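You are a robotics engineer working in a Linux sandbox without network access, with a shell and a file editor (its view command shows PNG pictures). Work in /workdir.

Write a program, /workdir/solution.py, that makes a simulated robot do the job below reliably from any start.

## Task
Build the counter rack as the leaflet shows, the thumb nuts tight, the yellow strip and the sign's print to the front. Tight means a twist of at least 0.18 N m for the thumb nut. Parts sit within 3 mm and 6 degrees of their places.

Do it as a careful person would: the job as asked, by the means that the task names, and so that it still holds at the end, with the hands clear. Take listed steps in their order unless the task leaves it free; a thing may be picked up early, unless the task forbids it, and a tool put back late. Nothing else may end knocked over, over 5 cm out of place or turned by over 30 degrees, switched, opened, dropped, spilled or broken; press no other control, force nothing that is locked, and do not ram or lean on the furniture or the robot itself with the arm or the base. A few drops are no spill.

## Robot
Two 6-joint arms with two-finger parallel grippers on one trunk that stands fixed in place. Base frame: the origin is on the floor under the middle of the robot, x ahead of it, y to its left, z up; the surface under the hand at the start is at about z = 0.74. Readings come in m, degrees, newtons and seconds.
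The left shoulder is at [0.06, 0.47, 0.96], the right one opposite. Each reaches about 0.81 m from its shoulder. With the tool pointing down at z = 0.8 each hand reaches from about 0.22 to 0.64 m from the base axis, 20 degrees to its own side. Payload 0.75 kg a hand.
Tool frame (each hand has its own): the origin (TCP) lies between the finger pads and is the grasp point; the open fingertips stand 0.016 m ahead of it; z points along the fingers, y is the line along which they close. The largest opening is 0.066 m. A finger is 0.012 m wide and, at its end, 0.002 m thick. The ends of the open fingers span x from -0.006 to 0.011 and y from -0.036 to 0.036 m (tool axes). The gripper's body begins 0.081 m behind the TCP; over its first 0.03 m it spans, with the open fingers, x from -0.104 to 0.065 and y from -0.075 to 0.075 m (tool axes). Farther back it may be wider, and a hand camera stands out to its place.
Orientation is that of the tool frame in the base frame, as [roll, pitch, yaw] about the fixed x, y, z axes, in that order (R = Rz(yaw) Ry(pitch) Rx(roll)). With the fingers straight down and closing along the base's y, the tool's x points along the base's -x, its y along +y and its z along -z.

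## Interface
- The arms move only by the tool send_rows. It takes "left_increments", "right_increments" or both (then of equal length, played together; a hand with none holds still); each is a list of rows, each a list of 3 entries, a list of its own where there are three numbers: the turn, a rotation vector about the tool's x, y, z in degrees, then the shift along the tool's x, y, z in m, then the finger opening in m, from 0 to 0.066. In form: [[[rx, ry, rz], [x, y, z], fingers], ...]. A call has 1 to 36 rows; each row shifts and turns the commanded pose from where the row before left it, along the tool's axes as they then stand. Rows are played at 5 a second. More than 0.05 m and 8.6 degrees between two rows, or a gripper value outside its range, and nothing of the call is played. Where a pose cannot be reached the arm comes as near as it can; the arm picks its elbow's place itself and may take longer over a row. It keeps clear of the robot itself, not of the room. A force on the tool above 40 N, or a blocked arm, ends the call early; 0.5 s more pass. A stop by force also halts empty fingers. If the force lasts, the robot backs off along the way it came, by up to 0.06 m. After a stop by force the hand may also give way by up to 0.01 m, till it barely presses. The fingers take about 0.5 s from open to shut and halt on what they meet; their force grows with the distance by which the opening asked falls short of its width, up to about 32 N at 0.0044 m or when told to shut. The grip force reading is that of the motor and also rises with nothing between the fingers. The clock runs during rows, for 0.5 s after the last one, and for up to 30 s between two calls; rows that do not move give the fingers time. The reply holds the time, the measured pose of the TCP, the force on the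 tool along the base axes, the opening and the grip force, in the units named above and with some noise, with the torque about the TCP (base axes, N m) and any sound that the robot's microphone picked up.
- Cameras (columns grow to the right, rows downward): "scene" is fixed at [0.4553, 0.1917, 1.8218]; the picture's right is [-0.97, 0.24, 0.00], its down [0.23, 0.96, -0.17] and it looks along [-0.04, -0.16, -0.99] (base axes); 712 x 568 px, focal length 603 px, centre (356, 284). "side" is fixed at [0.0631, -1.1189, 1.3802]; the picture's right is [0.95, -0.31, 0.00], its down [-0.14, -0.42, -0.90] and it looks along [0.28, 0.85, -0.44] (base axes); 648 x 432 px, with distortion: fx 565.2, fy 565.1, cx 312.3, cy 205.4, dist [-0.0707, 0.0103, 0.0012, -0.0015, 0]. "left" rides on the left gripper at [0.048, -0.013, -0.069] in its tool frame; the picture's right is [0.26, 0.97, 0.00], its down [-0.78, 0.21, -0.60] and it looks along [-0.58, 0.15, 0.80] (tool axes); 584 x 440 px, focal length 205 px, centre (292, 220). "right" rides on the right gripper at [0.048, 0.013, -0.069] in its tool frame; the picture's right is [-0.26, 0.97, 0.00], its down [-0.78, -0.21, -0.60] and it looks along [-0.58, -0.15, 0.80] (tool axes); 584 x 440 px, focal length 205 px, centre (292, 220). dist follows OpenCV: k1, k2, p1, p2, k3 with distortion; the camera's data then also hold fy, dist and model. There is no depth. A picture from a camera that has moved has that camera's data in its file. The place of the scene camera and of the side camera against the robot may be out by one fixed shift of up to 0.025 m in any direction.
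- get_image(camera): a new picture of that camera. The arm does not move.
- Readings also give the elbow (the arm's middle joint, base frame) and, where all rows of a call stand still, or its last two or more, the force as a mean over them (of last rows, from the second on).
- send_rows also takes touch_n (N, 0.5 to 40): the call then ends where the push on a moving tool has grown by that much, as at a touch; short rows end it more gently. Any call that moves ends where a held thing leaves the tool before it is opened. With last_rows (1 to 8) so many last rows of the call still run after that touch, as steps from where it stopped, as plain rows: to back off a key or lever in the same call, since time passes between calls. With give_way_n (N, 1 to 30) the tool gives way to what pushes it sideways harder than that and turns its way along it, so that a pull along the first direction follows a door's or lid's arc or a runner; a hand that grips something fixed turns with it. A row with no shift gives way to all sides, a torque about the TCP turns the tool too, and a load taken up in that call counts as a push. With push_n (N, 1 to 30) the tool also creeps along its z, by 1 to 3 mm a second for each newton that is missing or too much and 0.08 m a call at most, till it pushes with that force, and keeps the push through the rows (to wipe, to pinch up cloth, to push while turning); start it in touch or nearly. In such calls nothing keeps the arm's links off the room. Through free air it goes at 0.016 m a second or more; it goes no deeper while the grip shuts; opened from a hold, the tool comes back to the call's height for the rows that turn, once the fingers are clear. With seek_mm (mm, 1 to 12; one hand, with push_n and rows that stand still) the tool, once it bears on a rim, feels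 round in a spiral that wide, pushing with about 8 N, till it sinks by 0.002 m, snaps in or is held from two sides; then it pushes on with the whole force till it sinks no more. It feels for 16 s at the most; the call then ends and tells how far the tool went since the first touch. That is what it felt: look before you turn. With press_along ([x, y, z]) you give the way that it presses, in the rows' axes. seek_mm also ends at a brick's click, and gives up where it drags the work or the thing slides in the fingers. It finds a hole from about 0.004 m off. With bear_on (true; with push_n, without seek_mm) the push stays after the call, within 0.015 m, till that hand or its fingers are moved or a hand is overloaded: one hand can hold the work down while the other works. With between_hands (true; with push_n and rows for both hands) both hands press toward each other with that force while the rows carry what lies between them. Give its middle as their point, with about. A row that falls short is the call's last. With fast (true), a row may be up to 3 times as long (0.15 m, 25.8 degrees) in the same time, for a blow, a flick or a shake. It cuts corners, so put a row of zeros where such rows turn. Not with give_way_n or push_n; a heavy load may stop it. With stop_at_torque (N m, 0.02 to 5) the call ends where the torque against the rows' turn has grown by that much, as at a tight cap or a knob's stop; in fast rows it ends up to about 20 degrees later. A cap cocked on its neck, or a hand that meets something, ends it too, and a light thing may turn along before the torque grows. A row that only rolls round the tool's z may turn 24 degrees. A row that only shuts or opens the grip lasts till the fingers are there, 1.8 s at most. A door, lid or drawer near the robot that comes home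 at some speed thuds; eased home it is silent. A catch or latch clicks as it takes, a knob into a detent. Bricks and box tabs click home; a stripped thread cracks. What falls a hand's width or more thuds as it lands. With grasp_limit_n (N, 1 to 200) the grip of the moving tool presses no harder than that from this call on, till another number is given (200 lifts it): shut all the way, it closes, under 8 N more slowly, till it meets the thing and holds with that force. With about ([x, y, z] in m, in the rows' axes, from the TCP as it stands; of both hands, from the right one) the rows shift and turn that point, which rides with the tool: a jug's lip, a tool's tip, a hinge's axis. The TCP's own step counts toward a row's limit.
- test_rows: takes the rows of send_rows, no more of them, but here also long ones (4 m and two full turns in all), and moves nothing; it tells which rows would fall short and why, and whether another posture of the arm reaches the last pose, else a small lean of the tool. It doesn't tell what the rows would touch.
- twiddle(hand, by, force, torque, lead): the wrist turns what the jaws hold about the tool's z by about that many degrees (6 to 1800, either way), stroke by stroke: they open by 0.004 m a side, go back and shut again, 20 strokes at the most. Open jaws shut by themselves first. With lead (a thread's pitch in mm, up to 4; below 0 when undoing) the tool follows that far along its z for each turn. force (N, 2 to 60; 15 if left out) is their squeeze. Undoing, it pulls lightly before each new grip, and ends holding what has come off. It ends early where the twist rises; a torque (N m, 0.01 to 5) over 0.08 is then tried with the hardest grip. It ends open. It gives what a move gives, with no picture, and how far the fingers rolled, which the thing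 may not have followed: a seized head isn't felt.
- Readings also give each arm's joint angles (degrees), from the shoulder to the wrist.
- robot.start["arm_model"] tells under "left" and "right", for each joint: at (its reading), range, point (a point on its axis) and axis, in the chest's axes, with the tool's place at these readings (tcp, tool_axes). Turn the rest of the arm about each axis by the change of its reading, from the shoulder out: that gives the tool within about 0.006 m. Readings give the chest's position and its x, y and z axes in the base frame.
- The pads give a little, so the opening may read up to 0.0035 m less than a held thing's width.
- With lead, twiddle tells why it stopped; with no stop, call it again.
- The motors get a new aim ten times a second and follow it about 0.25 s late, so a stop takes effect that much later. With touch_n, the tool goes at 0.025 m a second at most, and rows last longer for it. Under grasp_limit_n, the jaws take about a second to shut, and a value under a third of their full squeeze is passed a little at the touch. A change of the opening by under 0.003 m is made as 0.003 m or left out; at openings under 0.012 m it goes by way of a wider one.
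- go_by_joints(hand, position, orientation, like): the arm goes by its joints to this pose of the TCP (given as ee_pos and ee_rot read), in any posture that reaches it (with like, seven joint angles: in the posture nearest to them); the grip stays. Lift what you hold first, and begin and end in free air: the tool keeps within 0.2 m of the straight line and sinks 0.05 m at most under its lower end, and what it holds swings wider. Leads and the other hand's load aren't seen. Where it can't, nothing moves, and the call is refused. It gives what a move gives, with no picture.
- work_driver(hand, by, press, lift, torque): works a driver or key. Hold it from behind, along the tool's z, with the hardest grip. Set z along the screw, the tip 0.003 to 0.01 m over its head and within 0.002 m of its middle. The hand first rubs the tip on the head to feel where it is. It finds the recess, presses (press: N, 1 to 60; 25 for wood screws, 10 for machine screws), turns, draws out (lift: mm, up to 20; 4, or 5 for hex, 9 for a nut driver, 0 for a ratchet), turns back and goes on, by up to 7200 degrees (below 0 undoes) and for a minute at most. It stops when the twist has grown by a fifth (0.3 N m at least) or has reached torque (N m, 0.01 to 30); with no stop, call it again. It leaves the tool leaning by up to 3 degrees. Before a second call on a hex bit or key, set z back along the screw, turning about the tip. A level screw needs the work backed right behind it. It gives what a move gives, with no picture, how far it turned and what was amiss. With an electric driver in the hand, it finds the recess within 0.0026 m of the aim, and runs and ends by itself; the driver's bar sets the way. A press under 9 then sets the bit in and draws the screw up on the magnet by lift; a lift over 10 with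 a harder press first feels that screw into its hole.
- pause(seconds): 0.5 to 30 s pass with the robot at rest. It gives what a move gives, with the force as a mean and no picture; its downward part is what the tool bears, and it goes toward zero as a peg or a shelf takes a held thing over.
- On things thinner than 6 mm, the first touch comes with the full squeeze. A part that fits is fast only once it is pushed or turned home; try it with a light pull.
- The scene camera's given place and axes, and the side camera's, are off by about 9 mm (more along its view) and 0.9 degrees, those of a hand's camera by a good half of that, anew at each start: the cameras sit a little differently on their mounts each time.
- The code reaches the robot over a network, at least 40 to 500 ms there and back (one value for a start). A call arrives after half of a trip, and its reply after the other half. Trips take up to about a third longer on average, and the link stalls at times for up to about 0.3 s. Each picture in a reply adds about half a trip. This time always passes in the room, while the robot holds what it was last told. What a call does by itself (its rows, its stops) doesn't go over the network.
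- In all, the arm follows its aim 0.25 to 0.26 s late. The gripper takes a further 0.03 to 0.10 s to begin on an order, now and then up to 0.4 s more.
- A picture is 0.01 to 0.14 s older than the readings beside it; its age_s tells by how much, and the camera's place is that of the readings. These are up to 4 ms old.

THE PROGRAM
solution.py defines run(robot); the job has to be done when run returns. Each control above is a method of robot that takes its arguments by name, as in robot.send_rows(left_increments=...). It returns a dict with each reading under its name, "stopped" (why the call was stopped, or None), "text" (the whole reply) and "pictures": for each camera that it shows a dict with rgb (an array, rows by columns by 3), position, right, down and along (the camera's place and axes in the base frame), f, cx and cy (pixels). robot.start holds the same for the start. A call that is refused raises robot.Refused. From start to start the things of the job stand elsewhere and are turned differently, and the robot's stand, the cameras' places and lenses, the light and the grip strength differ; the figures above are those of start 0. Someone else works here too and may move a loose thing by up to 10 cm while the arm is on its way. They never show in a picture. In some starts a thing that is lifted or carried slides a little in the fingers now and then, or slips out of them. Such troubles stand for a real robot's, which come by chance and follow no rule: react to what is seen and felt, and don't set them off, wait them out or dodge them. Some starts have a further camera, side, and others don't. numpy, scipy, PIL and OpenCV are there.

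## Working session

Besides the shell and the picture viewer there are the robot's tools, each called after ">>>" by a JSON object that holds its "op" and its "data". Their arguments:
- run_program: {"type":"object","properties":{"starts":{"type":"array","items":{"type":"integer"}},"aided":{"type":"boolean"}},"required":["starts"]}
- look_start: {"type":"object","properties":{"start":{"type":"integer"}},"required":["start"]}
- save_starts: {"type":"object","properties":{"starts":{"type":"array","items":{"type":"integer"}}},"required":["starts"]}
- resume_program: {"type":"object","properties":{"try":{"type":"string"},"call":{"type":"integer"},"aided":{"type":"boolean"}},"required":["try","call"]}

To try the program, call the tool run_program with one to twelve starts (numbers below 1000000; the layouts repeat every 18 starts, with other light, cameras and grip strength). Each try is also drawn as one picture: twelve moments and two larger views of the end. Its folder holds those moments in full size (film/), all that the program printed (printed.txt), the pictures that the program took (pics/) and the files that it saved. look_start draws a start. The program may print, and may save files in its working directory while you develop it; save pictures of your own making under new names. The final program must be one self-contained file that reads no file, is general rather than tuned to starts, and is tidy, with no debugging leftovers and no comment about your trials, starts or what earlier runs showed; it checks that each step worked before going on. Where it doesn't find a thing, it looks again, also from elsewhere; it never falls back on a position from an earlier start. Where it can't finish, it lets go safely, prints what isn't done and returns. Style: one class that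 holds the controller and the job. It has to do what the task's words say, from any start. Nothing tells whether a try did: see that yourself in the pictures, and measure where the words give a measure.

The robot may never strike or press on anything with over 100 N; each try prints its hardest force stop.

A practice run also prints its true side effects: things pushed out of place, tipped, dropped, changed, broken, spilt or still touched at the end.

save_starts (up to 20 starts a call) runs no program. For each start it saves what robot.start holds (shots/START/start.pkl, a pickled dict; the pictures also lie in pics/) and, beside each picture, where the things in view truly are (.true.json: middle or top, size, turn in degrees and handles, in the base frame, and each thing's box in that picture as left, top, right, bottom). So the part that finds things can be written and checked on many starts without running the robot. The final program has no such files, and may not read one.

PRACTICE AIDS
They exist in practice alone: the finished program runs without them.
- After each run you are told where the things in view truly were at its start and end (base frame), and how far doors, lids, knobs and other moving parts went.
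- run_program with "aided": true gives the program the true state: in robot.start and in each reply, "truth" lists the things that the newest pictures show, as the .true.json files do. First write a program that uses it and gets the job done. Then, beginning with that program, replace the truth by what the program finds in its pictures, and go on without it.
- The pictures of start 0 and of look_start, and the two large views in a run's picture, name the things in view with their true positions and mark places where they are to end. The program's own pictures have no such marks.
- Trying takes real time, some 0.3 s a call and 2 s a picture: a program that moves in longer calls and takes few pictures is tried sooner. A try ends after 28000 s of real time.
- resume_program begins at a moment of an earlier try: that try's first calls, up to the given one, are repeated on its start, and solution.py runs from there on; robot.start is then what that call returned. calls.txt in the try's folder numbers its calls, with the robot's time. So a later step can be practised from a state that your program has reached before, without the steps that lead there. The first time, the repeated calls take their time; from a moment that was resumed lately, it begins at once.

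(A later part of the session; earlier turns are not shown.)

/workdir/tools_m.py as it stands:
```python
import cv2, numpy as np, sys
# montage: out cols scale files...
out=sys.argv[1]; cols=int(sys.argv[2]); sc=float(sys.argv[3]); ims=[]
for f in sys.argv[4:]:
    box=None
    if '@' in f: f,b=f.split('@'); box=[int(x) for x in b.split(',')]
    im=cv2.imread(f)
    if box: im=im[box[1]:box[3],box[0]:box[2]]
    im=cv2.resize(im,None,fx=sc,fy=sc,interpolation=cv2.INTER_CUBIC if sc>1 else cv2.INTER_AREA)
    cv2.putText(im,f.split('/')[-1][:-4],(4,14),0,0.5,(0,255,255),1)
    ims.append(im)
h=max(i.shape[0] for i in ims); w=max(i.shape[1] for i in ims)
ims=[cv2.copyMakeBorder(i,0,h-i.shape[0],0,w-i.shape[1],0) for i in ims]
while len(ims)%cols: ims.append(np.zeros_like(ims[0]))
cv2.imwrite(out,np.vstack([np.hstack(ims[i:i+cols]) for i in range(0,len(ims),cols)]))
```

```bash
cd /workdir; cat src/p5_control.py
```

```text
class RackBuilder:
    """Controls both arms, measures with the cameras and does the job."""

    def __init__(self, robot):
        self.robot = robot
        self.reading = robot.start
        self.arms = {}
        for hand in HANDS:
            self.arms[hand] = SimpleNamespace(grip=OPEN, offset=np.zeros(6), rated_mount=None, mount=None,
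                                              held=None, hold=None, grasp=None)
            self.lose_aim(hand)
        self.scene_fix = self.table_edge = self.table_top = self.table_spots = None
        self.watcher = self.watched = self.rack_doubt = None
        self.reserved, self.not_nuts = [], []
        self.base, self.pan, self.leaflet, post_board, sign_board = self.parts = [
            make_part(kind, np.eye(4)) for kind in ("base", "pan", "leaflet", "post board", "sign board")]
        self.guard = make_part("guard", shift(0, STAND_Y, BOARD), sign_board)
        self.sign = make_part("sign", shift(0, HOLDER_Y, BOARD), sign_board)
        self.parts += [self.guard, self.sign] + [make_part("post", shift(x, y, BOARD), post_board) for x, y in CUPS]

    # ---------------------------------------------------------------- readings

    def read_pose(self, hand):
        rotation = Rotation.from_euler("xyz", self.reading[hand + "_ee_rot"], degrees=True)
        return pose(self.reading[hand + "_ee_pos"], rotation.as_matrix())

    def read_joints(self, hand):
        return backward(hand, self.read_pose(hand))

    def joints(self, hand):
        return self.read_joints(hand) + self.arms[hand].offset

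    def tool(self, hand):
        return forward(hand, self.joints(hand))

    def opening(self, hand):
        return self.reading[hand + "_opening"]

    # ---------------------------------------------------------------- moving

    def rows_to(self, hand, aim, pieces):
        """Rows that take the commanded pose to these joint aims, rounded as the robot rounds them."""
        arm, rows = self.arms[hand], []
        for left in range(pieces, 0, -1):
            step = to_twist(inverse(arm.command) @ forward(hand, aim)) / left
            turning, shifting = np.round(step[3:] / DEG, 2), np.round(step[:3], 4)
            rows.append([turning.tolist(), shifting.tolist(), arm.grip])
            arm.command = arm.command @ from_twist(np.r_[shifting, turning * DEG])
        arm.aim = np.array(aim)
        return rows

    def rows_along(self, aims):
        """Rows that take one or both arms through lists of joint aims."""
        rows = {hand: [] for hand in aims}
        for targets in zip(*aims.values()):
            steps = np.array([to_twist(inverse(self.arms[hand].command) @ forward(hand, aim))
                              for hand, aim in zip(aims, targets)])
            pieces = 1 + int(max(norm(steps[:, :3]).max() / 0.049, norm(steps[:, 3:]).max() / (8.4 * DEG)))
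            for hand, aim in zip(aims, targets):
                rows[hand] += self.rows_to(hand, aim, pieces)
        return rows

    def rows_still(self, hand, count, opening=None):
        """Rows that leave the arm at rest and may open or shut the fingers."""
        arm = self.arms[hand]
        arm.grip = arm.grip if opening is None else opening
        return [[[0, 0, 0], [0, 0, 0], arm.grip]] * count

    def rows_roll(self, hand, angle, step):
        """Rows that only roll the tool, in steps of at most this size."""
        arm, count = self.arms[hand], 1 + int(abs(angle) / step)
        degrees = round(float(angle / count / DEG), 2)
        rolled = np.eye(6)[5] * count * degrees * DEG
        arm.command, arm.aim, arm.goal = arm.command @ turn(2, rolled[5]), arm.aim + rolled, arm.goal + rolled
        return [[[0, 0, degrees], [0, 0, 0], arm.grip]] * count

    def send(self, rows, **options):
        """Plays each hand's rows and tells whether they got to their end; a stop not asked for is a fault."""
        for first in range(0, max(map(len, rows.values())), 36):
            chunk, played = {hand + "_increments": part[first:first + 36] for hand, part in rows.items()}, False
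            try:
                self.reading = self.robot.send_rows(**chunk, **options)
                stop = self.reading["stopped"] or ""
                played = not stop and not any("out of reach" in key for key in self.reading)
            finally:
                for hand in () if played else rows:
                    self.lose_aim(hand)
            if "left the tool" in stop:
                for hand in rows:
                    if hand + " hand" in stop or len(rows) == 1:
                        self.lose_part(hand)
            if stop and not ("stop_at_torque" in options and "torque" in stop):
                raise RuntimeError(stop)
            if not played:
                return False
        return True

    def play(self, aims, rest=0):
        return self.send({hand: rows + self.rows_still(hand, rest) for hand, rows in self.rows_along(aims).items()})

    def lose_aim(self, hand):
        """After a call that left the commanded pose unknown, takes it to be where the arm rests."""
        arm = self.arms[hand]
        arm.goal, arm.way, arm.bias, arm.aim_known = self.joints(hand), np.zeros(6), np.zeros(6), False
        arm.aim = self.aim_for(hand, arm.goal)
        arm.command = forward(hand, arm.aim)

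    def regain_aim(self, hand):
        """Lets the robot's own planner take up the aim, which makes the commanded pose known again."""
        arm = self.arms[hand]
        angles = Rotation.from_matrix(arm.command[:3, :3]).as_euler("xyz", degrees=True)
        self.reading = self.robot.go_by_joints(hand=hand, position=arm.command[:3, 3].tolist(),
                                               orientation=angles.tolist())
        arm.aim_known = not self.reading["stopped"]

    def aim_for(self, hand, q):
        arm = self.arms[hand]
        return q - arm.offset + lag(q, arm.way) + arm.bias

    def aims_along(self, paths, speed):
        """Aims for paths of true joint angles, easing in and out and leading each joint by its friction."""
        effort = 1e-9
        for hand, path in paths.items():
            tools = [forward(hand, q) for q in path]
            steps = np.array([to_twist(inverse(a) @ b) for a, b in zip(tools, tools[1:])])
            effort = np.maximum(effort, np.maximum(norm(steps[:, :3]) / (0.2 * speed), norm(steps[:, 3:]) / (8 * DEG)))
        done = np.r_[0, np.cumsum(effort)]
        count = int(done[-1]) + 3
        pace = np.minimum(1, np.minimum(np.arange(1, count + 1) / 2, np.arange(count, 0, -1) / 3))
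        aims = {hand: [] for hand in paths}
        for hand, path in paths.items():
            arm = self.arms[hand]
            for mark in np.cumsum(pace) / pace.sum() * done[-1]:
                q = np.array([np.interp(mark, done, column) for column in np.transpose(path)])
                arm.way = np.clip(arm.way + (q - arm.goal) / (0.06 * DEG), -1, 1)
                arm.goal = q
                aims[hand].append(self.aim_for(hand, q))
        return aims

    def follow(self, paths, speed=0.2, rest=1):
        return self.play(self.aims_along(paths, speed), rest)

    def planned(self, hand):
        """The pose that the tool was last sent to."""
        return forward(hand, self.arms[hand].goal)

    def straight(self, hand, goal):
        start = self.planned(hand)
        count = 2 + int(norm(to_twist(inverse(start) @ goal) * [1, 1, 1, 0.15, 0.15, 0.15]) / 0.01)
        return [backward(hand, blend(start, goal, share)) for share in np.linspace(0, 1, count)]

    def move(self, hand, goal, speed=0.08, rest=1):
        return self.follow({hand: self.straight(hand, goal)}, speed, rest)

    def rise(self, hand, height, speed=0.08):
        self.move(hand, self.raised(hand, self.planned(hand), self.planned(hand)[2, 3] + height), speed)

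    def settle(self, hand, goal, point=PINCH, across=0.7 * MM, angle=0.8 * DEG):
        """Brings a point of the tool frame to where the goal has it.

        The joints stick, so small nudges don't work. The arm backs off upwards and comes again with
        every joint turning, which repeats well, and takes the last miss into account.
        """
        arm, q = self.arms[hand], backward(hand, goal)
        weights = 1 / np.array([across, across, 2 * MM, angle, angle, angle])
        rates = jacobian(hand, q, apply(goal, point)) * weights[:, None]
        run = q - backward(hand, self.raised(hand, goal, goal[2, 3] + 0.008))
        limit = (3 if arm.held else 1.2) * DEG

        def miss(target):
            tool = self.tool(hand)
            return np.r_[apply(target, point) - apply(tool, point), to_twist(target @ inverse(tool))[3:]] * weights

        for attempt in range(6):
            error = miss(goal)
            if max(norm(error[:2]), abs(error[2]), norm(error[3:])) < 1 + 0.15 * attempt:
                if norm(q - arm.goal) > 1e-6:
                    arm.bias, arm.goal = arm.bias + arm.goal - q, q
                return True
            way = np.where(np.abs(run) > 0.1 * DEG, np.sign(run), np.where(arm.way < 0, -1, 1))
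            step = np.linalg.solve(rates.T @ rates + np.eye(6) / DEG ** 2, rates.T @ miss(self.planned(hand)))
            arm.bias = np.clip(arm.bias + (0.9 if attempt < 2 else 0.6) * step * (arm.way == way), -limit, limit)
            start = q - way * np.maximum(np.abs(run), 0.45 * DEG)
            aims = [aim for leg in ([arm.goal, start], [start, q]) for aim in self.aims_along({hand: leg}, 0.03)[hand]]
            if not self.play({hand: aims}, rest=2):
                break
        return False

    def pressing_aim(self, hand, force):
        """The aim that leads the joints by as much as makes the tool press with this force."""
        arm = self.arms[hand]
        lead = jacobian(hand, arm.goal, self.planned(hand)[:3, 3])[:3].T @ force / STIFFNESS
        return arm.goal - arm.offset + lag(arm.goal, np.clip(lead / (0.3 * DEG), -1, 1)) + arm.bias + lead

    def relax(self, hand):
        """Takes the aim back to where the arm stands, so that it presses no more."""
        arm = self.arms[hand]
        arm.goal, arm.way = self.joints(hand), np.zeros(6)
        self.play({hand: np.linspace(arm.aim, self.aim_for(hand, arm.goal), 4)[1:]})

    def set_grip(self, hand, opening):
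        self.send({hand: self.rows_still(hand, 2, opening)})

    # ---------------------------------------------------------------- keeping clear

    def others(self, hand, ignore):
        """The solids of the trunk, the wall beside the table, all parts but these and the hands but this one."""
        for holder, arm in self.arms.items():
            if arm.held:
                arm.held.place = self.tool(holder) @ arm.hold
        hands = [other for other in HANDS if other != hand and other not in ignore]
        return (TRUNK_SOLIDS + moved(self.leaflet.place, WALL_SOLIDS) + solids_of(without(self.parts, ignore))
                + self.reserved + [solid for other in hands for solid in arm_solids(other, self.tool(other))])

    def clearances(self, hand, tools, opening, ignore=(), loaded=True):
        """How far the hand, with what it holds, is from everything else at each of these poses."""
        arm, points = self.arms[hand], hand_points(opening)
        if arm.held and loaded:
            points = np.vstack([points, apply(arm.hold, arm.held.points)])
        swept = np.vstack([part for tool in tools for part in (apply(tool, points), forearm_points(hand, tool))])
        gaps = distances(swept, TABLE_SOLIDS + self.others(hand, [arm.held, *ignore]), 0.05).reshape(len(tools), -1)
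        return (gaps - np.r_[0.04 * np.clip(-points[:, 2], 0, 0.1), np.zeros(len(FOREARM_POINTS))]).min(1)

    def raised(self, hand, tool, height):
        """The pose lifted to a height and drawn towards the shoulder as far as the reach demands."""
        lifted = shift(z=max(0, height - tool[2, 3])) @ tool
        wrist = to_wrist(hand, lifted)
        reach = np.clip(norm(to_wrist(hand, tool)), REACH - 0.01, REACH + 3 * MM)
        excess = norm(wrist[:2]) - np.sqrt(max(reach ** 2 - wrist[2] ** 2, 0.01))
        return shift(*(-max(excess, 0) * unit(wrist[:2]))) @ lifted

    def route(self, hand, start, goal, height, side):
        """Joint angles by way of a height; ends that lie farther left than the side are drawn in to it up there."""
        legs = []
        for tool in (start, goal):
            rises = np.linspace(tool[2, 3], height, 1 + max(0, int((height - tool[2, 3]) / 0.01)))
            steps = [(0, z) for z in rises] + [(y, height) for y in np.arange(0.01, tool[1, 3] - side, 0.01)]
            legs.append([backward(hand, self.raised(hand, shift(y=-y) @ tool, z)) for y, z in steps])
        up, down = legs
        across = np.linspace(up[-1], down[-1], 2 + int(np.abs(up[-1] - down[-1]).max() / (3 * DEG)))
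        return np.clip(up + list(across) + down[::-1], JOINT_LOW - DEG, JOINT_HIGH + DEG)

    def best_route(self, hand, goal, opening, ignore=()):
        """The lowest route that keeps clear of everything known, and by how much it falls short of that."""
        start, routes = self.planned(hand), []
        heights = np.r_[0, np.arange(min(start[2, 3], goal[2, 3]) + 0.02, 1.12, 0.02)]
        for side, height in product((1, self.leaflet.place[1, 3] + 0.42), heights):
            path = self.route(hand, start, goal, height, side)
            tools = np.array([forward(hand, q) for q in path])
            gaps = self.clearances(hand, tools, opening, ignore)
            # Near its ends a route may pass closer to things, as far as the ends themselves do.
            needed = np.min([max(gaps[end], 0) - 3 * MM + 0.4 * norm(tools[:, :2, 3] - tools[end, :2, 3])
                             + 0.04 * norm(tools[:, :3, 0] - tools[end, :3, 0]) for end in (0, -1)], 0)
            needed[:4] = np.minimum(needed[:4], gaps[0] - 3 * MM)
            routes.append(((np.minimum(needed, 0.025) - gaps).max(), path))
            if routes[-1][0] <= 0:
                break
        return min(routes, key=lambda route: route[0])

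    def travel(self, hand, goal, grip=None, rest=2, other_stays=False):
        """Goes to a pose through free air; the other hand makes way if need be, unless it has to stay."""
        arm, opening = self.arms[hand], max(self.opening(hand), grip or 0)
        lack, path = self.best_route(hand, goal, opening)
        if lack > 0 and not other_stays and self.park(OTHER[hand], other_stays=True):
            lack, path = self.best_route(hand, goal, opening)
        if lack > 0.012:
            raise RuntimeError("the %s hand has no clear way" % hand)
        if not arm.aim_known:
            self.regain_aim(hand)
        if not arm.held:
            arm.bias = np.zeros(6)
        arm.grip = arm.grip if grip is None else grip
        if not self.follow({hand: path}, rest=rest):
            raise RuntimeError("the %s arm fell short on its way" % hand)

    def park(self, hand, other_stays=False):
        """Takes a hand out to its side; tells whether it had to move."""
        options = [pointing(hand, (0.3, y * SIDE[hand], 1.05), np.pi) for y in (0.66, 0.6, 0.54, 0.48)]
        aside = options[np.argmax(np.minimum(self.clearances(hand, options, OPEN, HANDS), 0.045))]
        away = norm(aside[:3, 3] - self.tool(hand)[:3, 3]) > 0.04
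        if away:
            self.travel(hand, aside, rest=0, other_stays=other_stays)
        return away

    def make_room(self, hand, spot):
        """Parks the other hand if it is near a spot where this one is to work."""
        if norm((self.tool(OTHER[hand])[:3, 3] - spot)[:2]) < 0.36:
            self.park(OTHER[hand])

    # ---------------------------------------------------------------- seeing

    def picture(self, camera):
        return self.robot.get_image(camera=camera)["pictures"][camera]

    def look(self, hand, doubt=(1.5, 0.3)):
        """A view from a hand's camera, with the camera and the tool at their true poses within a doubt."""
        arm, picture = self.arms[hand], self.picture(hand)
        if arm.rated_mount is None:
            arm.mount = arm.rated_mount = inverse(self.read_pose(hand)) @ camera_pose(picture)
        joints = backward(hand, camera_pose(picture) @ inverse(arm.rated_mount))
        tool = forward(hand, joints + arm.offset)
        view = make_view(picture, tool @ arm.mount)
        view.hand, view.joints, view.tool, view.opening, view.doubt = hand, joints, tool, self.opening(hand), doubt
        mask_fingers(view, tool, view.opening)
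        return view

    def vantage(self, hand, points, span, yaw=0, lean=0, ignore=(), aside=0, around=()):
        """A clear pose from which the hand's camera sees all the points, with what is around them in its picture.

        It comes as near as it can to this distance, heading (from the shoulder's side) and lean, in degrees.
        """
        points = np.reshape(points, (-1, 3))
        framed = np.vstack([points, np.reshape(around, (-1, 3))])
        centre, screens = framed.mean(0), self.others(hand, ignore)
        inward = heading(SHOULDER[hand] - centre) + aside * DEG
        options = grid((0, 0.03, 0.06, 0.1, 0.14), (0, 30, -30, 60, -60, 90, -90, 180), np.arange(0, 80, 8),
                       (0, 20, -20, 40, -40, 65, -65))
        costs = np.abs(options - [0, 0, lean, 0]) @ [30, 1 / 40, 1 / 12, 1 / 45]
        for farther, spin, tilt, swing in options[np.argsort(costs, kind="stable")]:
            spot = LENS + (span + farther) * np.array([-0.16, 0, 1])
            tool = (pose(centre) @ turn(2, inward + swing * DEG) @ turn(1, tilt * DEG)
                    @ turn(2, (yaw + spin - swing) * DEG) @ turn(0, np.pi) @ pose(-spot))
            x, y, z = (apply(inverse(tool), framed) - LENS).T
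            if ((x < 0.14 * z) & (x > -0.5 * z) & (np.abs(y) < 0.6 * z)).all() and reachable(hand, tool, REACH - 0.012):
                eye = apply(tool, LENS)
                covered = (hidden(points + 0.016 * unit(eye - points), eye, screens).any()
                           or hidden(framed, eye, TRUNK_SOLIDS, 0.015).any())
                if not covered and self.clearances(hand, [tool], OPEN, [h for h in ignore if h in HANDS]) > 0.025:
                    return tool
        raise RuntimeError("the %s hand can't get a view" % hand)

    def find_mount(self, view):
        """Finds from the fingers' outline how the camera sits on the hand."""
        arm = self.arms[view.hand]
        view.camera, view.free = arm.rated_mount, np.ones_like(view.free)
        fingers = [target(view, lambda eye: finger_outline(view.opening), np.eye(4),
                          spread(np.eye(4), arm.rated_mount, 5, 0.35))]
        found = fit(fingers, seek(fingers, scales=(10, 7, 5, 3, 2, 1.5)))
        if found.share < 0.6:
            raise RuntimeError("the %s fingers aren't seen" % view.hand)
        arm.mount = inverse(found.place) @ arm.rated_mount
        arm.fingers = (arm.mount, found.information)
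        view.camera, view.slopes = view.tool @ arm.mount, {}
        mask_fingers(view, view.tool, view.opening)

    def solve_offsets(self, base, sightings):
        """Fits joint offsets, camera mounts and the base's place to views of the base; gives the misfits."""
        def root(information, floor):
            return np.linalg.inv(np.linalg.cholesky(np.linalg.inv(information + np.eye(6)) + floor @ floor.T))

        def unpack(x):
            for i, hand in enumerate(HANDS):
                arm = self.arms[hand]
                arm.offset = x[12 * i:12 * i + 6]
                if arm.rated_mount is not None:
                    arm.mount = arm.rated_mount @ from_twist(x[12 * i + 6:12 * i + 12])
            base.place = shift(*x[24:27]) @ first @ turn(2, x[27])

        def residuals(x):
            unpack(x)
            terms = [weight @ to_twist(inverse(seen) @ inverse(forward(hand, q + self.arms[hand].offset)
                                                               @ self.arms[hand].mount) @ base.place)
                     for (hand, q, seen, _), weight in zip(sightings, weights)]
            terms += [weight @ to_twist(self.arms[hand].fingers[0] @ inverse(self.arms[hand].mount))
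                      for hand, weight in finger_weights.items()]
            return np.r_[np.ravel(terms), x / scale]

        first = level(base.place, TABLE)
        scale = np.r_[np.tile(np.r_[[1.5 * DEG] * 6, [5 * MM] * 3, [0.35 * DEG] * 3], 2), 0.02, 0.02, 0.001, 0.1]
        weights = [root(information, spread(seen, np.eye(4), 0.5, 0.1)) for _, _, seen, information in sightings]
        finger_weights = {hand: root(self.arms[hand].fingers[1], spread(np.eye(4), np.eye(4), 0.3, 0.15))
                          for hand in {sighting[0] for sighting in sightings}}
        solution = least_squares(residuals, np.zeros(28), x_scale=scale, loss="soft_l1", f_scale=2)
        return norm(residuals(solution.x)[:6 * len(sightings)].reshape(-1, 6))

    def calibrate(self, base):
        """Views the base from several sides with each hand to learn where the hands truly are."""
        sightings = []
        for hand in HANDS:
            for k, (roll, span, tilt) in enumerate(((0, 0.27, 0), (70, 0.22, 0), (140, 0.25, 16), (-90, 0.24, 8))):
                self.travel(hand, self.vantage(hand, base.place[:3, 3], span, SIDE[hand] * roll, tilt, [base]), OPEN)
                view = self.look(hand)
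                if k == 0:
                    self.find_mount(view)
                doubt = (10, 2.2) if k == 0 else (5, 1.2)
                basis = np.hstack([spread(base.place, view.camera, *doubt),
                                   spread(base.place, base.place, (doubt[0], doubt[0], 0), (0, 0, doubt[1]))])
                found = locate(target(view, base.outline, base.place, basis, self.others(hand, [base])))
                if found.share > 0.45 and found.count > 80:
                    sightings.append((hand, view.joints, inverse(view.camera) @ found.place, found.information))
                    self.solve_offsets(base, sightings)
                    self.arms[hand].goal = self.joints(hand)
            self.park(hand)
            if sum(sighting[0] == hand for sighting in sightings) < 3:
                raise RuntimeError("the %s hand doesn't see the base" % hand)
```

```bash
cd /workdir; grep -n "def find_stud" -A42 src/p*.py | cut -d- -f3- | cut -c1-130; ls runs/037_start73/s*.jpg runs/037_start78/s*.jpg | tr '\n' ' ' | sed 's/runs\/037_start//g'; grep -n "stud" src/hook.py
```

```text
src/p3b_survey.py:92:def find_stud(view, near):
    """The middle of a stud's top, on the level of a point that is about over the middle of its hole.

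    The top is an even, light disc. The stud's flank is darker than the post's shoulder, which shows in the
    hole, and all three are less blue than the pan.
    """
    light, grey = ((view.tone @ contrast).astype(np.float32) for contrast in (BRIGHT - BLUE / 2, -BLUE))
    offsets, cells = disc_points(3.1 * MM, 0.12 * MM), disc_points(4.3 * MM, 0.4 * MM)
    jut, strain = (POST_TOP - POST_SHOULDER - PAN_FLOOR) * UP, (norm(offsets) / 0.008) ** 2

    def around(image, spots, radius):
        return sample(image, project(view, spots[:, None] + ring(np.zeros(3), radius * MM, ANY)[:, :3]))

    holes = near - jut + offsets
    rims = (np.tanh(np.abs(around(light, holes, 4.2) - around(light, holes, 5.6)) / 0.15)
            + np.tanh((around(grey, holes, 3.6) - around(grey, holes, 6)) / 0.1))
    hole = holes[np.argmax(rims.mean(1) - strain)]
    tops, gap = hole + jut + offsets, on_plane(view, project(view, hole), near[2])
    core, inner, outer = (around(light, tops, radius) for radius in (0.6, 1.6, 2.9))
    metal = np.tanh((around(grey, tops, 1.6) - np.median(around(grey, hole[None], 8))) / 0.06)
    discs = (np.tanh((inner - outer) / 0.15) + metal / 2).mean(1) - 3 * np.hstack([core, inner]).std(1) - strain
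    tones = sample(light, project(view, gap + cells[None]))[0]
    away, slant = gap + cells - tops[:, None], 1.3 * (gap - hole - jut)
    along = np.clip(away @ slant / (slant @ slant + 1e-9), 0, 1)
    shoulder = norm(away - along[..., None] * slant) > STUD_RADIUS
    signs = np.where(shoulder, 1, -1) * (norm(away) > 2.4 * MM)
    return tops[np.argmax(discs + 0.9 * signs @ (tones - tones.mean()) / (tones.std() + 1e-3) / len(cells))]


def table_edge(plan):
    """How far ahead of the robot the table begins."""
    middle = plan.wood & plan.table & (np.abs(plan.spots[..., 1]) < 0.3)
    return PLAN_CORNER[0] + CELL * np.quantile(middle.argmax(0)[middle.any(0)], 0.3)


def table_spots(plan):
    """Spots in a coarse grid that lie well within the table."""
    spots = plan.spots[::12, ::16][within_table(plan, 0.056)[::12, ::16]]
    return np.array([spot for spot in spots if reachable_spot(spot)])


def leaflet_place(plan, edge):
    """The middle of the leaflet's foot, which is the near side of the largest white patch at the back of the table."""
73/s296.jpg 73/s303.jpg 73/s385.jpg 73/s391.jpg 73/s457.jpg 73/s466.jpg 73/s472.jpg 73/s482.jpg 73/s491.jpg 73/s497.jpg 73/s505.jpg 73/s515.jpg 73/s523.jpg 73/s533.jpg 73/s541.jpg 73/s556.jpg 73/s569.jpg 73/s638.jpg 73/s650.jpg 78/s312.jpg 78/s320.jpg 78/s397.jpg 78/s406.jpg 78/s413.jpg 78/s421.jpg 78/s430.jpg 78/s437.jpg 78/s445.jpg 78/s454.jpg 78/s463.jpg 78/s469.jpg 78/s475.jpg 78/s486.jpg 78/s493.jpg 78/s500.jpg 78/s508.jpg 78/s518.jpg 78/s526.jpg 78/s534.jpg 78/s541.jpg 78/s547.jpg 78/s553.jpg 78/s561.jpg 78/s574.jpg 78/s585.jpg 78/s594.jpg 78/s603.jpg 78/s611.jpg 78/s619.jpg 78/s628.jpg 78/s693.jpg 78/s701.jpg 78/s764.jpg 78/s774.jpg 38:_find_stud=find_stud
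39:def find_stud(view,near):
40:    p=_find_stud(view,near); s=DEV[0]; s.log('  stud',((p-near)*1e3).round(1)); u=project(view,p).astype(int)
```

```bash
cd /workdir; sed -n 36,48p src/hook.py | cut -c1-260; python3 tools_m.py tmp/m.png 6 1 runs/037_start73/s{457,466,472,482,491,497,541,556,569,638,650,303}.jpg runs/037_start78/s{397,406,413,421,430,611,619,628,693,701,764,320}.jpg; python3 -c "
from PIL import Image; print(Image.open('/workdir/tmp/m.png').size)"
```

```text
def make_view(picture,camera):
    v=_make_view(picture,camera); v.rgb=np.asarray(picture['rgb']); return v
_find_stud=find_stud
def find_stud(view,near):
    p=_find_stud(view,near); s=DEV[0]; s.log('  stud',((p-near)*1e3).round(1)); u=project(view,p).astype(int)
    im=cv2.resize(view.rgb[max(0,u[1]-30):u[1]+30,max(0,u[0]-30):u[0]+30,::-1],None,fx=5,fy=5,interpolation=cv2.INTER_CUBIC)
    for q in project(view,ring(p,2.4*MM,ANY,8)[:,:3]): cv2.circle(im,tuple(((q-np.maximum(u-30,0)+.5)*5).astype(int)),1,(0,255,0),-1)
    cv2.imwrite('s%03d.jpg'%view.n,im); return p
def quietly(name):
    def call(s,*a):
        q,s.quiet=s.quiet,True
        try: return getattr(RackBuilder,name)(s,*a)
        finally: s.quiet=q
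(1800, 1200)
```

View /workdir/tmp/m.png

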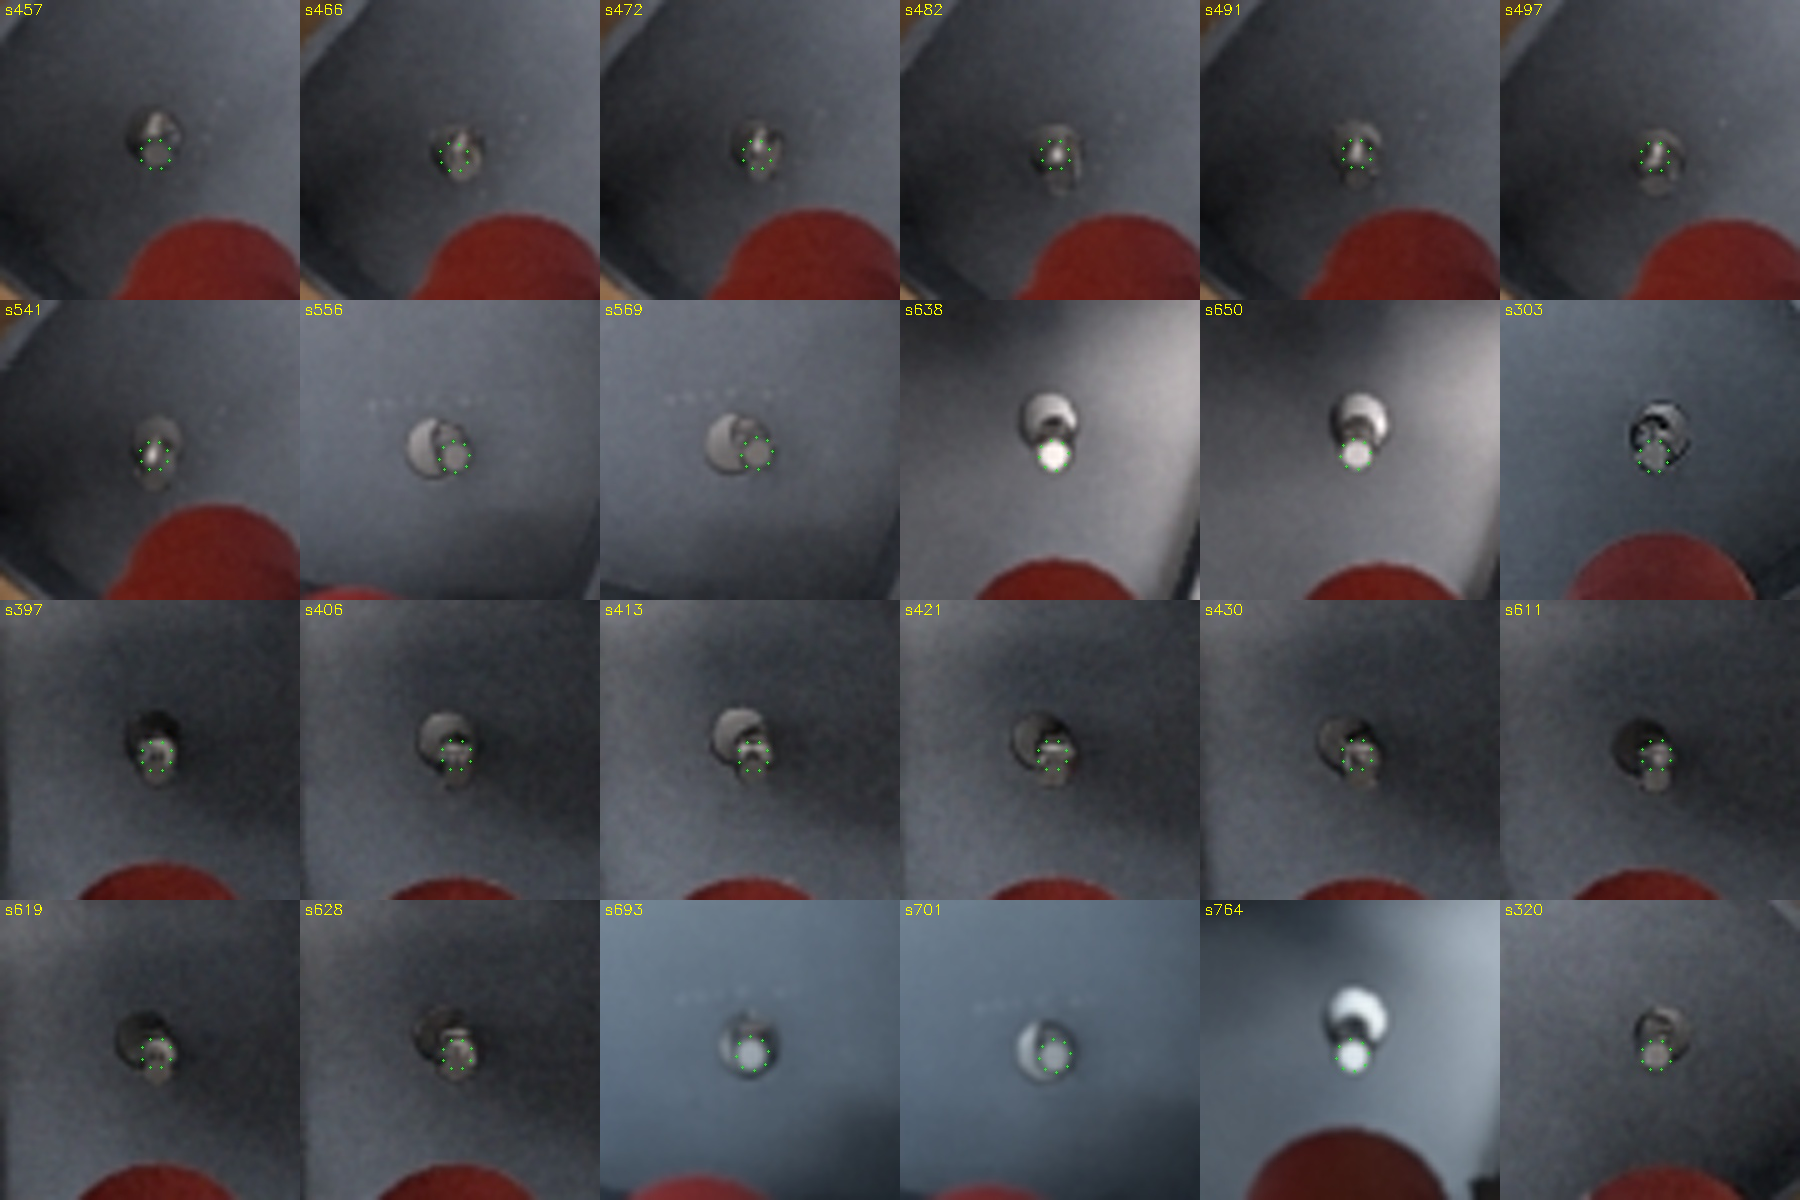

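```bash
cd /workdir/tmp; grep -l "find_stud" *.py | xargs ls -lt | head; f=$(grep -l "find_stud" *.py | xargs ls -t | head -3); for x in $f; do echo "--- $x"; cut -c1-240 $x | head -40; done; ls -lt *.pkl | head -5; grep -n "views.pkl\|s.views\|view.n\|v.n" ../src/hook.py | cut -c1-250
```

```text
-rw-r--r-- 1 agent agent 2046 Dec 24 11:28 t80.py
-rw-r--r-- 1 agent agent 1023 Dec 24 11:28 t79.py
-rw-r--r-- 1 agent agent 8334 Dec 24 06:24 e11.py
-rw-r--r-- 1 agent agent 1805 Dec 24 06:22 e10.py
-rw-r--r-- 1 agent agent 1574 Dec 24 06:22 fs.py
-rw-r--r-- 1 agent agent  836 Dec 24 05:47 t33.py
-rw-r--r-- 1 agent agent 1057 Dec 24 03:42 e41.py
-rw-r--r-- 1 agent agent 5588 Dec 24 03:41 e40.py
--- t80.py
exec(open("t79.py").read().rsplit("if __name__",1)[0])
def find2(view, near, w1=1., w2=.5, pull=0.008):
    light, grey = ((view.tone @ contrast).astype(np.float32) for contrast in (BRIGHT - BLUE / 2, -BLUE))
    circle = ring(np.zeros(3), MM, ANY)[:, :3]
    offsets, cells = disc_points(3.1 * MM, 0.12 * MM), disc_points(4.3 * MM, 0.4 * MM)
    jut = (POST_TOP - POST_SHOULDER - PAN_FLOOR) * UP
    def around(image, spots, radius):
        return sample(image, project(view, spots[:, None] + radius * circle))
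    holes = near - jut + offsets
    rims = (np.tanh(np.abs(around(light, holes, 4.2) - around(light, holes, 5.6)) / 0.15)
            + w1*np.tanh((around(grey, holes, 3.6) - around(grey, holes, 6)) / 0.1)).mean(1)
    hole = holes[np.argmax(rims - (norm(offsets) / 0.008) ** 2)]
    tops, gap = hole + jut + offsets, on_plane(view, project(view, hole), near[2])
    core, inner, outer = (around(light, tops, radius) for radius in (0.6, 1.6, 2.9))
    metal = np.tanh((around(grey, tops, 1.6) - np.median(around(grey, hole[None], 8))) / 0.06).mean(1)
    discs = np.tanh((inner - outer) / 0.15).mean(1) - 3 * np.hstack([core, inner]).std(1) + w2*metal-(norm(offsets)/pull)**2
    tones = sample(light, project(view, gap + cells[None]))[0]
    away, slant = gap + cells - tops[:, None], 1.3 * (gap - hole - jut)
    along = np.clip(away @ slant / (slant @ slant + 1e-9), 0, 1)
    shoulder = norm(away - along[..., None] * slant) > STUD_RADIUS
    signs = np.where(shoulder, 1, -1) * (norm(away) > 2.4 * MM)
    return tops[np.argmax(discs + 0.9 * signs @ (tones - tones.mean()) / (tones.std() + 1e-3) / len(cells))],hole
ims=[]; E=[]
for o in O:
    if o['run']=='035_start71' and 600<o['n']<625: continue
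    a=find_stud(o['view'],o['near']); b,h=find2(o['view'],o['near'],*map(float,sys.argv[1:]))
    E.append([norm((x-o['near'])[:2]-o['true'])*1e3 for x in(a,b)])
    if norm(a-b)>.6*MM: ims.append(crop(o,[(b,2.4),(a,2.4)],sc=4,r=18))
print(len(ims),np.percentile(E,[25,50,75,90,95,100],axis=0).T.round(1)); sheet(ims[:40],10)
--- t79.py
exec(open('/workdir/src/lib.py').read())
O=sorted(pickle.load(open('t78_0.pkl','rb'))+pickle.load(open('t78_1.pkl','rb')),key=lambda o:(o['run'],o['n']))
def crop(o,pts,chan=None,sc=4,r=20):
    v=o['view']; im=v.rgb[...,::-1]
    if chan is not None:
        t=v.tone@chan; im=np.repeat(np.clip(128+(t-np.median(t[25:55,25:55]))*500,0,255).astype(np.uint8)[...,None],3,2)
    else: im=np.clip(im*(110/np.median(im[25:55,25:55])),0,255).astype(np.uint8)
    im=cv2.resize(np.ascontiguousarray(im[40-r:40+r,40-r:40+r]),None,fx=sc,fy=sc,interpolation=cv2.INTER_CUBIC)
    for (p,rad),col in zip(pts,((0,255,0),(0,0,255),(255,255,0))):
        for q in project(v,ring(p,rad*MM,ANY,10)[:,:3]): cv2.circle(im,tuple(((q-(40-r)+.5)*sc).astype(int)),1,col,-1)
    return im
if __name__=='__main__':
    print(np.percentile([o['share'] for o in O],[0,1,5,25,50]).round(2))
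    S=O[::6]; ims=[]
    for o in S: ims+=[crop(o,[(find_stud(o['view'],o['near']),2.4),(o['near']-.01*UP,4.5)],sc=3),crop(o,[],-BLUE,sc=3)]
    sheet(ims,12)
--- e11.py
from ed import *
# base slide
between('p8_job.py','        paths, lift = {}, shift(z=0.014','        self.shift_parts(self.with_load(self.base), places[count - 1]','''        paths, lift = {}, shift(z=0.014 if len(grips) > 1 else 0)
        for k, (hand, choice) in enumerate(grips.items()):
            self.travel(hand, self.raised(hand, choice.tools[0], choice.tools[0][2, 3] + 0.06), SOCKET_OPENING,
                        other_stays=k > 0)
            if not self.sight([self.base], self.look(hand), 7, 3).seen:
                raise RuntimeError("the base isn't where it was")
            self.close_in(hand, pose((self.base.place @ choice.grip)[:3, 3], choice.tools[0][:3, :3]), 0.022)
        self.send({hand: self.rows_still(hand, 2, 0) for hand in grips})
        if min(map(self.opening, grips)) < SOCKET_RADIUS:
            raise RuntimeError("the fingers don't hold the base")
        for hand, choice in grips.items():
            self.relax(hand)
            error = lift @ pose((self.tool(hand) - choice.tools[0])[:3, 3])
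            paths[hand] = [self.arms[hand].goal] + [backward(hand, error @ tool) for tool in choice.tools[:count]]
        self.follow(paths, 0.05, rest=2)
        self.follow({hand: self.straight(hand, inverse(lift) @ self.planned(hand)) for hand in grips}, 0.02, rest=2)
''')
sub('p8_job.py','''            self.arms[hand].bias = np.zeros(6)
            self.relax(hand)
        self.send({hand: self.rows_still(hand, 2, SOCKET_OPENING)''','''            self.relax(hand)
        self.send({hand: self.rows_still(hand, 2, SOCKET_OPENING)''')
sub('p8_job.py','''        for hand, choice in grips.items():
            self.relax(hand)
            error''','''        for hand, choice in grips.items():
            self.relax(hand)
            error''')
# mount
between('p8_job.py','        if self.watched is None:\n            self.watcher, self.watched = hand','    def loose(','''        self.check_seated(hand, part, rack, local)

    def check_seated(self, hand, part, rack, local):
        """Checks that a part which this hand has let go stands on its seat, and not where the hand left it."""
        if self.watched is None:
            self.watcher, self.watched = hand, self.find(rack, self.look(hand), 2, 0.5)
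        view, seat = self.watch(rack), rack[0].place @ local
        seated, left = (locate(target(view, part.outline, guess, spread(guess, guess, 1, (2, 2, 0.5)),
                                      self.others(view.hand, [part]))) for guess in (seat, part.place))
        found = left if left.merit > 1.15 * seated.merit else seated
        if found.share < 0.35:
-rw-r--r-- 1 agent agent  10034913 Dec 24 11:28 t78_0.pkl
-rw-r--r-- 1 agent agent  10034913 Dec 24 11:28 t78_1.pkl
-rw-r--r-- 1 agent agent     82724 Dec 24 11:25 t75_1.pkl
-rw-r--r-- 1 agent agent     82724 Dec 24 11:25 t75_0.pkl
-rw-r--r-- 1 agent agent   3044477 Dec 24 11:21 dips.pkl
39:def find_stud(view,near):
40:    p=_find_stud(view,near); s=DEV[0]; s.log('  stud',((p-near)*1e3).round(1)); u=project(view,p).astype(int)
43:    cv2.imwrite('s%03d.jpg'%view.n,im); return p
52:        super().__init__(Spy(robot)); s.views=[]; s.quiet=False; s.log=s.robot.log; DEV[0]=s
56:        s.views.append(dict(n=s.robot.n,hand=hand,camera=v.camera,tool=v.tool,joints=v.joints,opening=v.opening,focal=v.focal,centre=v.centre,doubt=v.doubt,
58:        v.n=s.robot.n
136:        pickle.dump(s.views,open('views.pkl','wb')); pickle.dump(s.robot.calls,open('calls.pkl','wb'))
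```

```bash
cd /workdir/tmp; cat t78.py | cut -c1-260; cat ../src/lib.py | cut -c1-200; grep -n "BRIGHT\b.*=\|BLUE\b.*=\|def make_view" -A0 ../src/p*.py; grep -n "def make_view" -A14 ../src/p2_vision.py; grep -n "POST_TOP\b.*=\|STUD_RADIUS.*=\|PAN_FLOOR.*=" ../src/p3_parts.py
```

```text
exec(open("t74.py").read().rsplit("if __name__",1)[0])
out=[]
for d in D[int(sys.argv[1])::2]:
    s,a,nut=setup(d); hand=d['hand']
    v=mk(d['prevfile'],d['prev']['camera'],d['prev']['tool'],d['prev'])
    f=s.find([s.pan],v,3,1,least=.3); k=np.argmin([norm(apply(f.place,(*q,0))[:2]-d['top'][:2]/1e3) for q in SOCKETS])
    near=apply(f.place,(*SOCKETS[k],POST_TOP-POST_SHOULDER))
    u=project(v,near).astype(int); x0,y0=u-40
    c=SimpleNamespace(rgb=v.rgb[y0:y0+80,x0:x0+80].copy(),tone=v.tone[y0:y0+80,x0:x0+80].copy(),camera=v.camera,focal=v.focal,centre=v.centre-[x0,y0])
    P=truth(d['truth'],'post',near); T=truth(d['truth'],'pan')
    out.append(dict(run=d['run'],n=d['prev']['n'],view=c,near=near,share=f.share,count=f.count,used=d['top'][2]/1e3,true=np.array(P['centre'][:2])-apply(pose(T['centre'])@turn(2,T['yaw']*DEG),(*SOCKETS[k],0))[:2]))
pickle.dump(out,open('t78_%s.pkl'%sys.argv[1],'wb'))
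import glob,pickle,json,time,sys
for _f in sorted(glob.glob('/workdir/src/p[0-4]*_*.py')): exec(open(_f).read())
np.set_printoptions(precision=4, suppress=True, linewidth=170)
_make_view=make_view
def make_view(picture,camera):
    v=_make_view(picture,camera); v.rgb=np.asarray(picture['rgb']); return v
def read_pose(r,h): return pose(r[h+'_ee_pos'],Rotation.from_euler('xyz',r[h+'_ee_rot'],degrees=True).as_matrix())
def tw(M): t=to_twist(M); return np.r_[t[:3]*1e3,t[3:]/DEG].round(2)
def draw(view,items,sc=2,box=None,gamma=1,solids=()):
    im=(255*(view.rgb[...,::-1]/255.)**gamma).astype(np.uint8)
    im=cv2.resize(im,None,fx=sc,fy=sc,interpolation=cv2.INTER_CUBIC)
    for k,(outline,place) in enumerate(items):
        s,px,n=edges_in(view,outline,place,solids); ok=in_sight(view,px)
        col=[(0,255,0),(255,0,255),(0,255,255),(255,255,0)][k%4]
        for u in px[ok]: cv2.circle(im,tuple((((u+.5)*sc-.5)*16).round().astype(int)),14,col,-1,cv2.LINE_AA,4)
    if box is not None: im=im[max(0,int(box[1]*sc)):int(box[3]*sc),max(0,int(box[0]*sc)):int(box[2]*sc)]
    return im
import os
if os.path.exists('/workdir/tmp/a.png'): os.remove('/workdir/tmp/a.png')
def sheet(ims,cols,out='/workdir/tmp/a.png'):
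    h=max(i.shape[0] for i in ims); w=max(i.shape[1] for i in ims)
    ims=[cv2.copyMakeBorder(i,0,h-i.shape[0],0,w-i.shape[1],0) for i in ims]
    while len(ims)%cols: ims.append(np.zeros_like(ims[0]))
    cv2.imwrite(out,np.vstack([np.hstack(ims[i:i+cols]) for i in range(0,len(ims),cols)]))
def shape_fit(obs,make,par,free,widths=(4,3,3,2,2,1.5,1.5,1.5),prior=0.004):
    """obs: list of dict(view,key,extra); poses: shared by key -> (place,basis). make(par,extra)->outline"""
    obs,poses=obs; par=dict(par); keys=list(poses); st={k:np.zeros(poses[k][1].shape[1]) for k in keys}
    off={};n=len(free)
    for k in keys: off[k]=n; n+=len(st[k])
    p0=dict(par)
    for w in widths:
        H=np.eye(n); g=np.zeros(n); H[:len(free),:len(free)]/=prior**2; g[:len(free)]=[(p0[f]-par[f])/prior**2 for f in free]
        for k in keys: g[off[k]:off[k]+len(st[k])]=-st[k]
        stats=[]
        for o in obs:
            v=o['view']; place,B=poses[o['key']]; cur=place@from_twist(B@st[o['key']]); eye=apply(inverse(cur),v.camera[:3,3])
            S,vis=make(par,o.get('extra'),eye)
            s,px,nn=edges_in(v,lambda e:S,cur); ok=in_sight(v,px)&vis
            if not ok.any(): stats.append((0,0)); continue
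            d,stg=find_edges(v,px[ok],nn[ok],s[ok,9:],w); J=[]
            f=lambda M,S_:((project(v,apply(M,S_[ok,:3]))-px[ok])*nn[ok]).sum(1)
            for fr in free:
                p2=dict(par); p2[fr]+=1e-6; J.append(f(cur,make(p2,o.get('extra'),eye)[0])/1e-6)
            for c in B.T: J.append(f(cur@from_twist(c*1e-4),S)/1e-4)
            J=np.array(J).T; ns=max(.35,w/4); W=np.clip(stg/.06,0,1)**2/(ns*(1+(d/ns)**2))**2
            ix=np.r_[np.arange(len(free)),off[o['key']]+np.arange(B.shape[1])].astype(int)
            H[np.ix_(ix,ix)]+=J.T@(J*W[:,None]); g[ix]+=J.T@(W*d); stats.append((int(ok.sum()),int(((abs(d)<.8)&(stg>.025)).sum())))
        x=np.linalg.solve(H,g)
        for i,fr in enumerate(free): par[fr]+=x[i]
        for k in keys: st[k]+=x[off[k]:off[k]+len(st[k])]
    sd=np.sqrt(np.diag(np.linalg.inv(H)))
    print(' '.join('%s=%.2f(%.2f)'%(f,par[f]*1e3,sd[i]*1e3) for i,f in enumerate(free)))
    return par,{k:poses[k][0]@from_twist(poses[k][1]@st[k]) for k in keys},stats
def trace(run,hand,a,b):
    C=pickle.load(open(f'/workdir/runs/{run}/calls.pkl','rb')); cmd=None; out=[]
    for n,name,kw,r in C:
        if name=='go_by_joints' and kw['hand']==hand: cmd=pose(kw['position'],Rotation.from_euler('xyz',kw['orientation'],degrees=True).as_matrix())
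        if name=='send_rows' and hand+'_increments' in kw and cmd is not None:
            for w,t,g in kw[hand+'_increments']: cmd=cmd@from_twist(np.r_[t,np.array(w)*DEG])
        if name!='get_image' and a<=n<=b: out.append((n,backward(hand,cmd)/DEG,backward(hand,read_pose(r,hand))/DEG,r))
    return out
def load_views(run,mask=True):
    V=pickle.load(open(f'/workdir/runs/{run}/views.pkl','rb'))
    G=[n for n,name,kw,r in pickle.load(open(f'/workdir/runs/{run}/calls.pkl','rb')) if name=='get_image']
    files=sorted((f for f in glob.glob(f'/workdir/runs/{run}/pics/*.png') if '/000_' not in f),key=lambda f:int(f.split('/')[-1].split('_')[0]))
    files=dict(zip(G,files[len(files)-len(G):])); out=[]
    for d in V:
        f=files[d['n']]
        assert d['hand'] in f,(d['hand'],f)
        rgb=cv2.imread(f)[...,::-1]
        v=make_view(dict(rgb=rgb,f=d['focal'],cx=d['centre'][0]+.5,cy=d['centre'][1]+.5),d['camera'])
        v.__dict__.update({k:d[k] for k in d if k not in('camera','focal','centre')}); v.file=f
        if mask: mask_fingers(v,v.tool,v.opening)
        out.append(v)
    return out
NAMES={'rack base':'base','top pan':'pan','rack post':'post','thumb nut':'nut','wire guard':'guard','price sign':'sign'}
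def layout(n):
    T={}
    for f in glob.glob(f'/workdir/shots/{n}/pics/*.true.json'):
        for t in json.load(open(f))['things']: T[(t['name'],tuple(t['centre']))]=t
    P=[]
    for t in T.values():
        k=NAMES.get(t['name'])
        if k: P.append(make_part(k,shift(t['centre'][0],t['centre'][1],t['centre'][2]-t['size'][2]/2 if k in('post','nut','guard','sign') else TABLE)@turn(2,t.get('yaw',0)*DEG)))
    of=lambda k:[p for p in P if p.kind==k]
    Q=sorted(of('post'),key=lambda p:-p.place[1,3]); c=np.mean([p.place[:3,3] for p in Q],0)
    P.append(make_part('post board',shift(c[0],c[1],TABLE)@turn(2,heading(Q[-1].place[:3,3]-Q[0].place[:3,3]))@shift(y=-.045)))
    P.append(make_part('sign board',of('guard')[0].place@shift(0,.025,-.01)))
    x0=round((c[0]-.045-.038)/.05)*.05+.038; edge=x0-.208
    P.append(make_part('leaflet',shift(edge+.42,c[1]+.285,TABLE)@turn(2,-np.pi/2)))
    return P,edge
../src/p0_head.py:40:BRIGHT = np.array([1.0, 1.0, 1.0]) / 3
../src/p0_head.py:41:BLUE = np.array([-1.0, 0.0, 1.0])
--
../src/p2_vision.py:85:def make_view(picture, camera):
85:def make_view(picture, camera):
86-    rgb = np.asarray(picture["rgb"])
87-    tone = np.log(cv2.GaussianBlur(rgb.astype(np.float32), (0, 0), 0.6) + 40)
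88-    return SimpleNamespace(tone=tone, camera=camera, focal=picture["f"], slopes={},
89-                           centre=np.array([picture["cx"], picture["cy"]]) - 0.5,
90-                           free=np.ones(rgb.shape[:2], bool))
91-
92-
93-def project(view, points):
94-    local = apply(inverse(view.camera), points)
95-    return view.focal * local[..., :2] / np.maximum(local[..., 2:], 1e-3) + view.centre
96-
97-
98-def rays(view, pixels):
99-    pixels = np.asarray(pixels, float)
102:POST_RADIUS, POST_SHOULDER, POST_TOP, STUD_RADIUS = 0.01, 0.125, 0.138, 0.003
103:PAN_HEIGHT, PAN_WALL, PAN_FLOOR, HOLE_RADIUS = 0.017, 0.0028, 0.003, 0.0045
```

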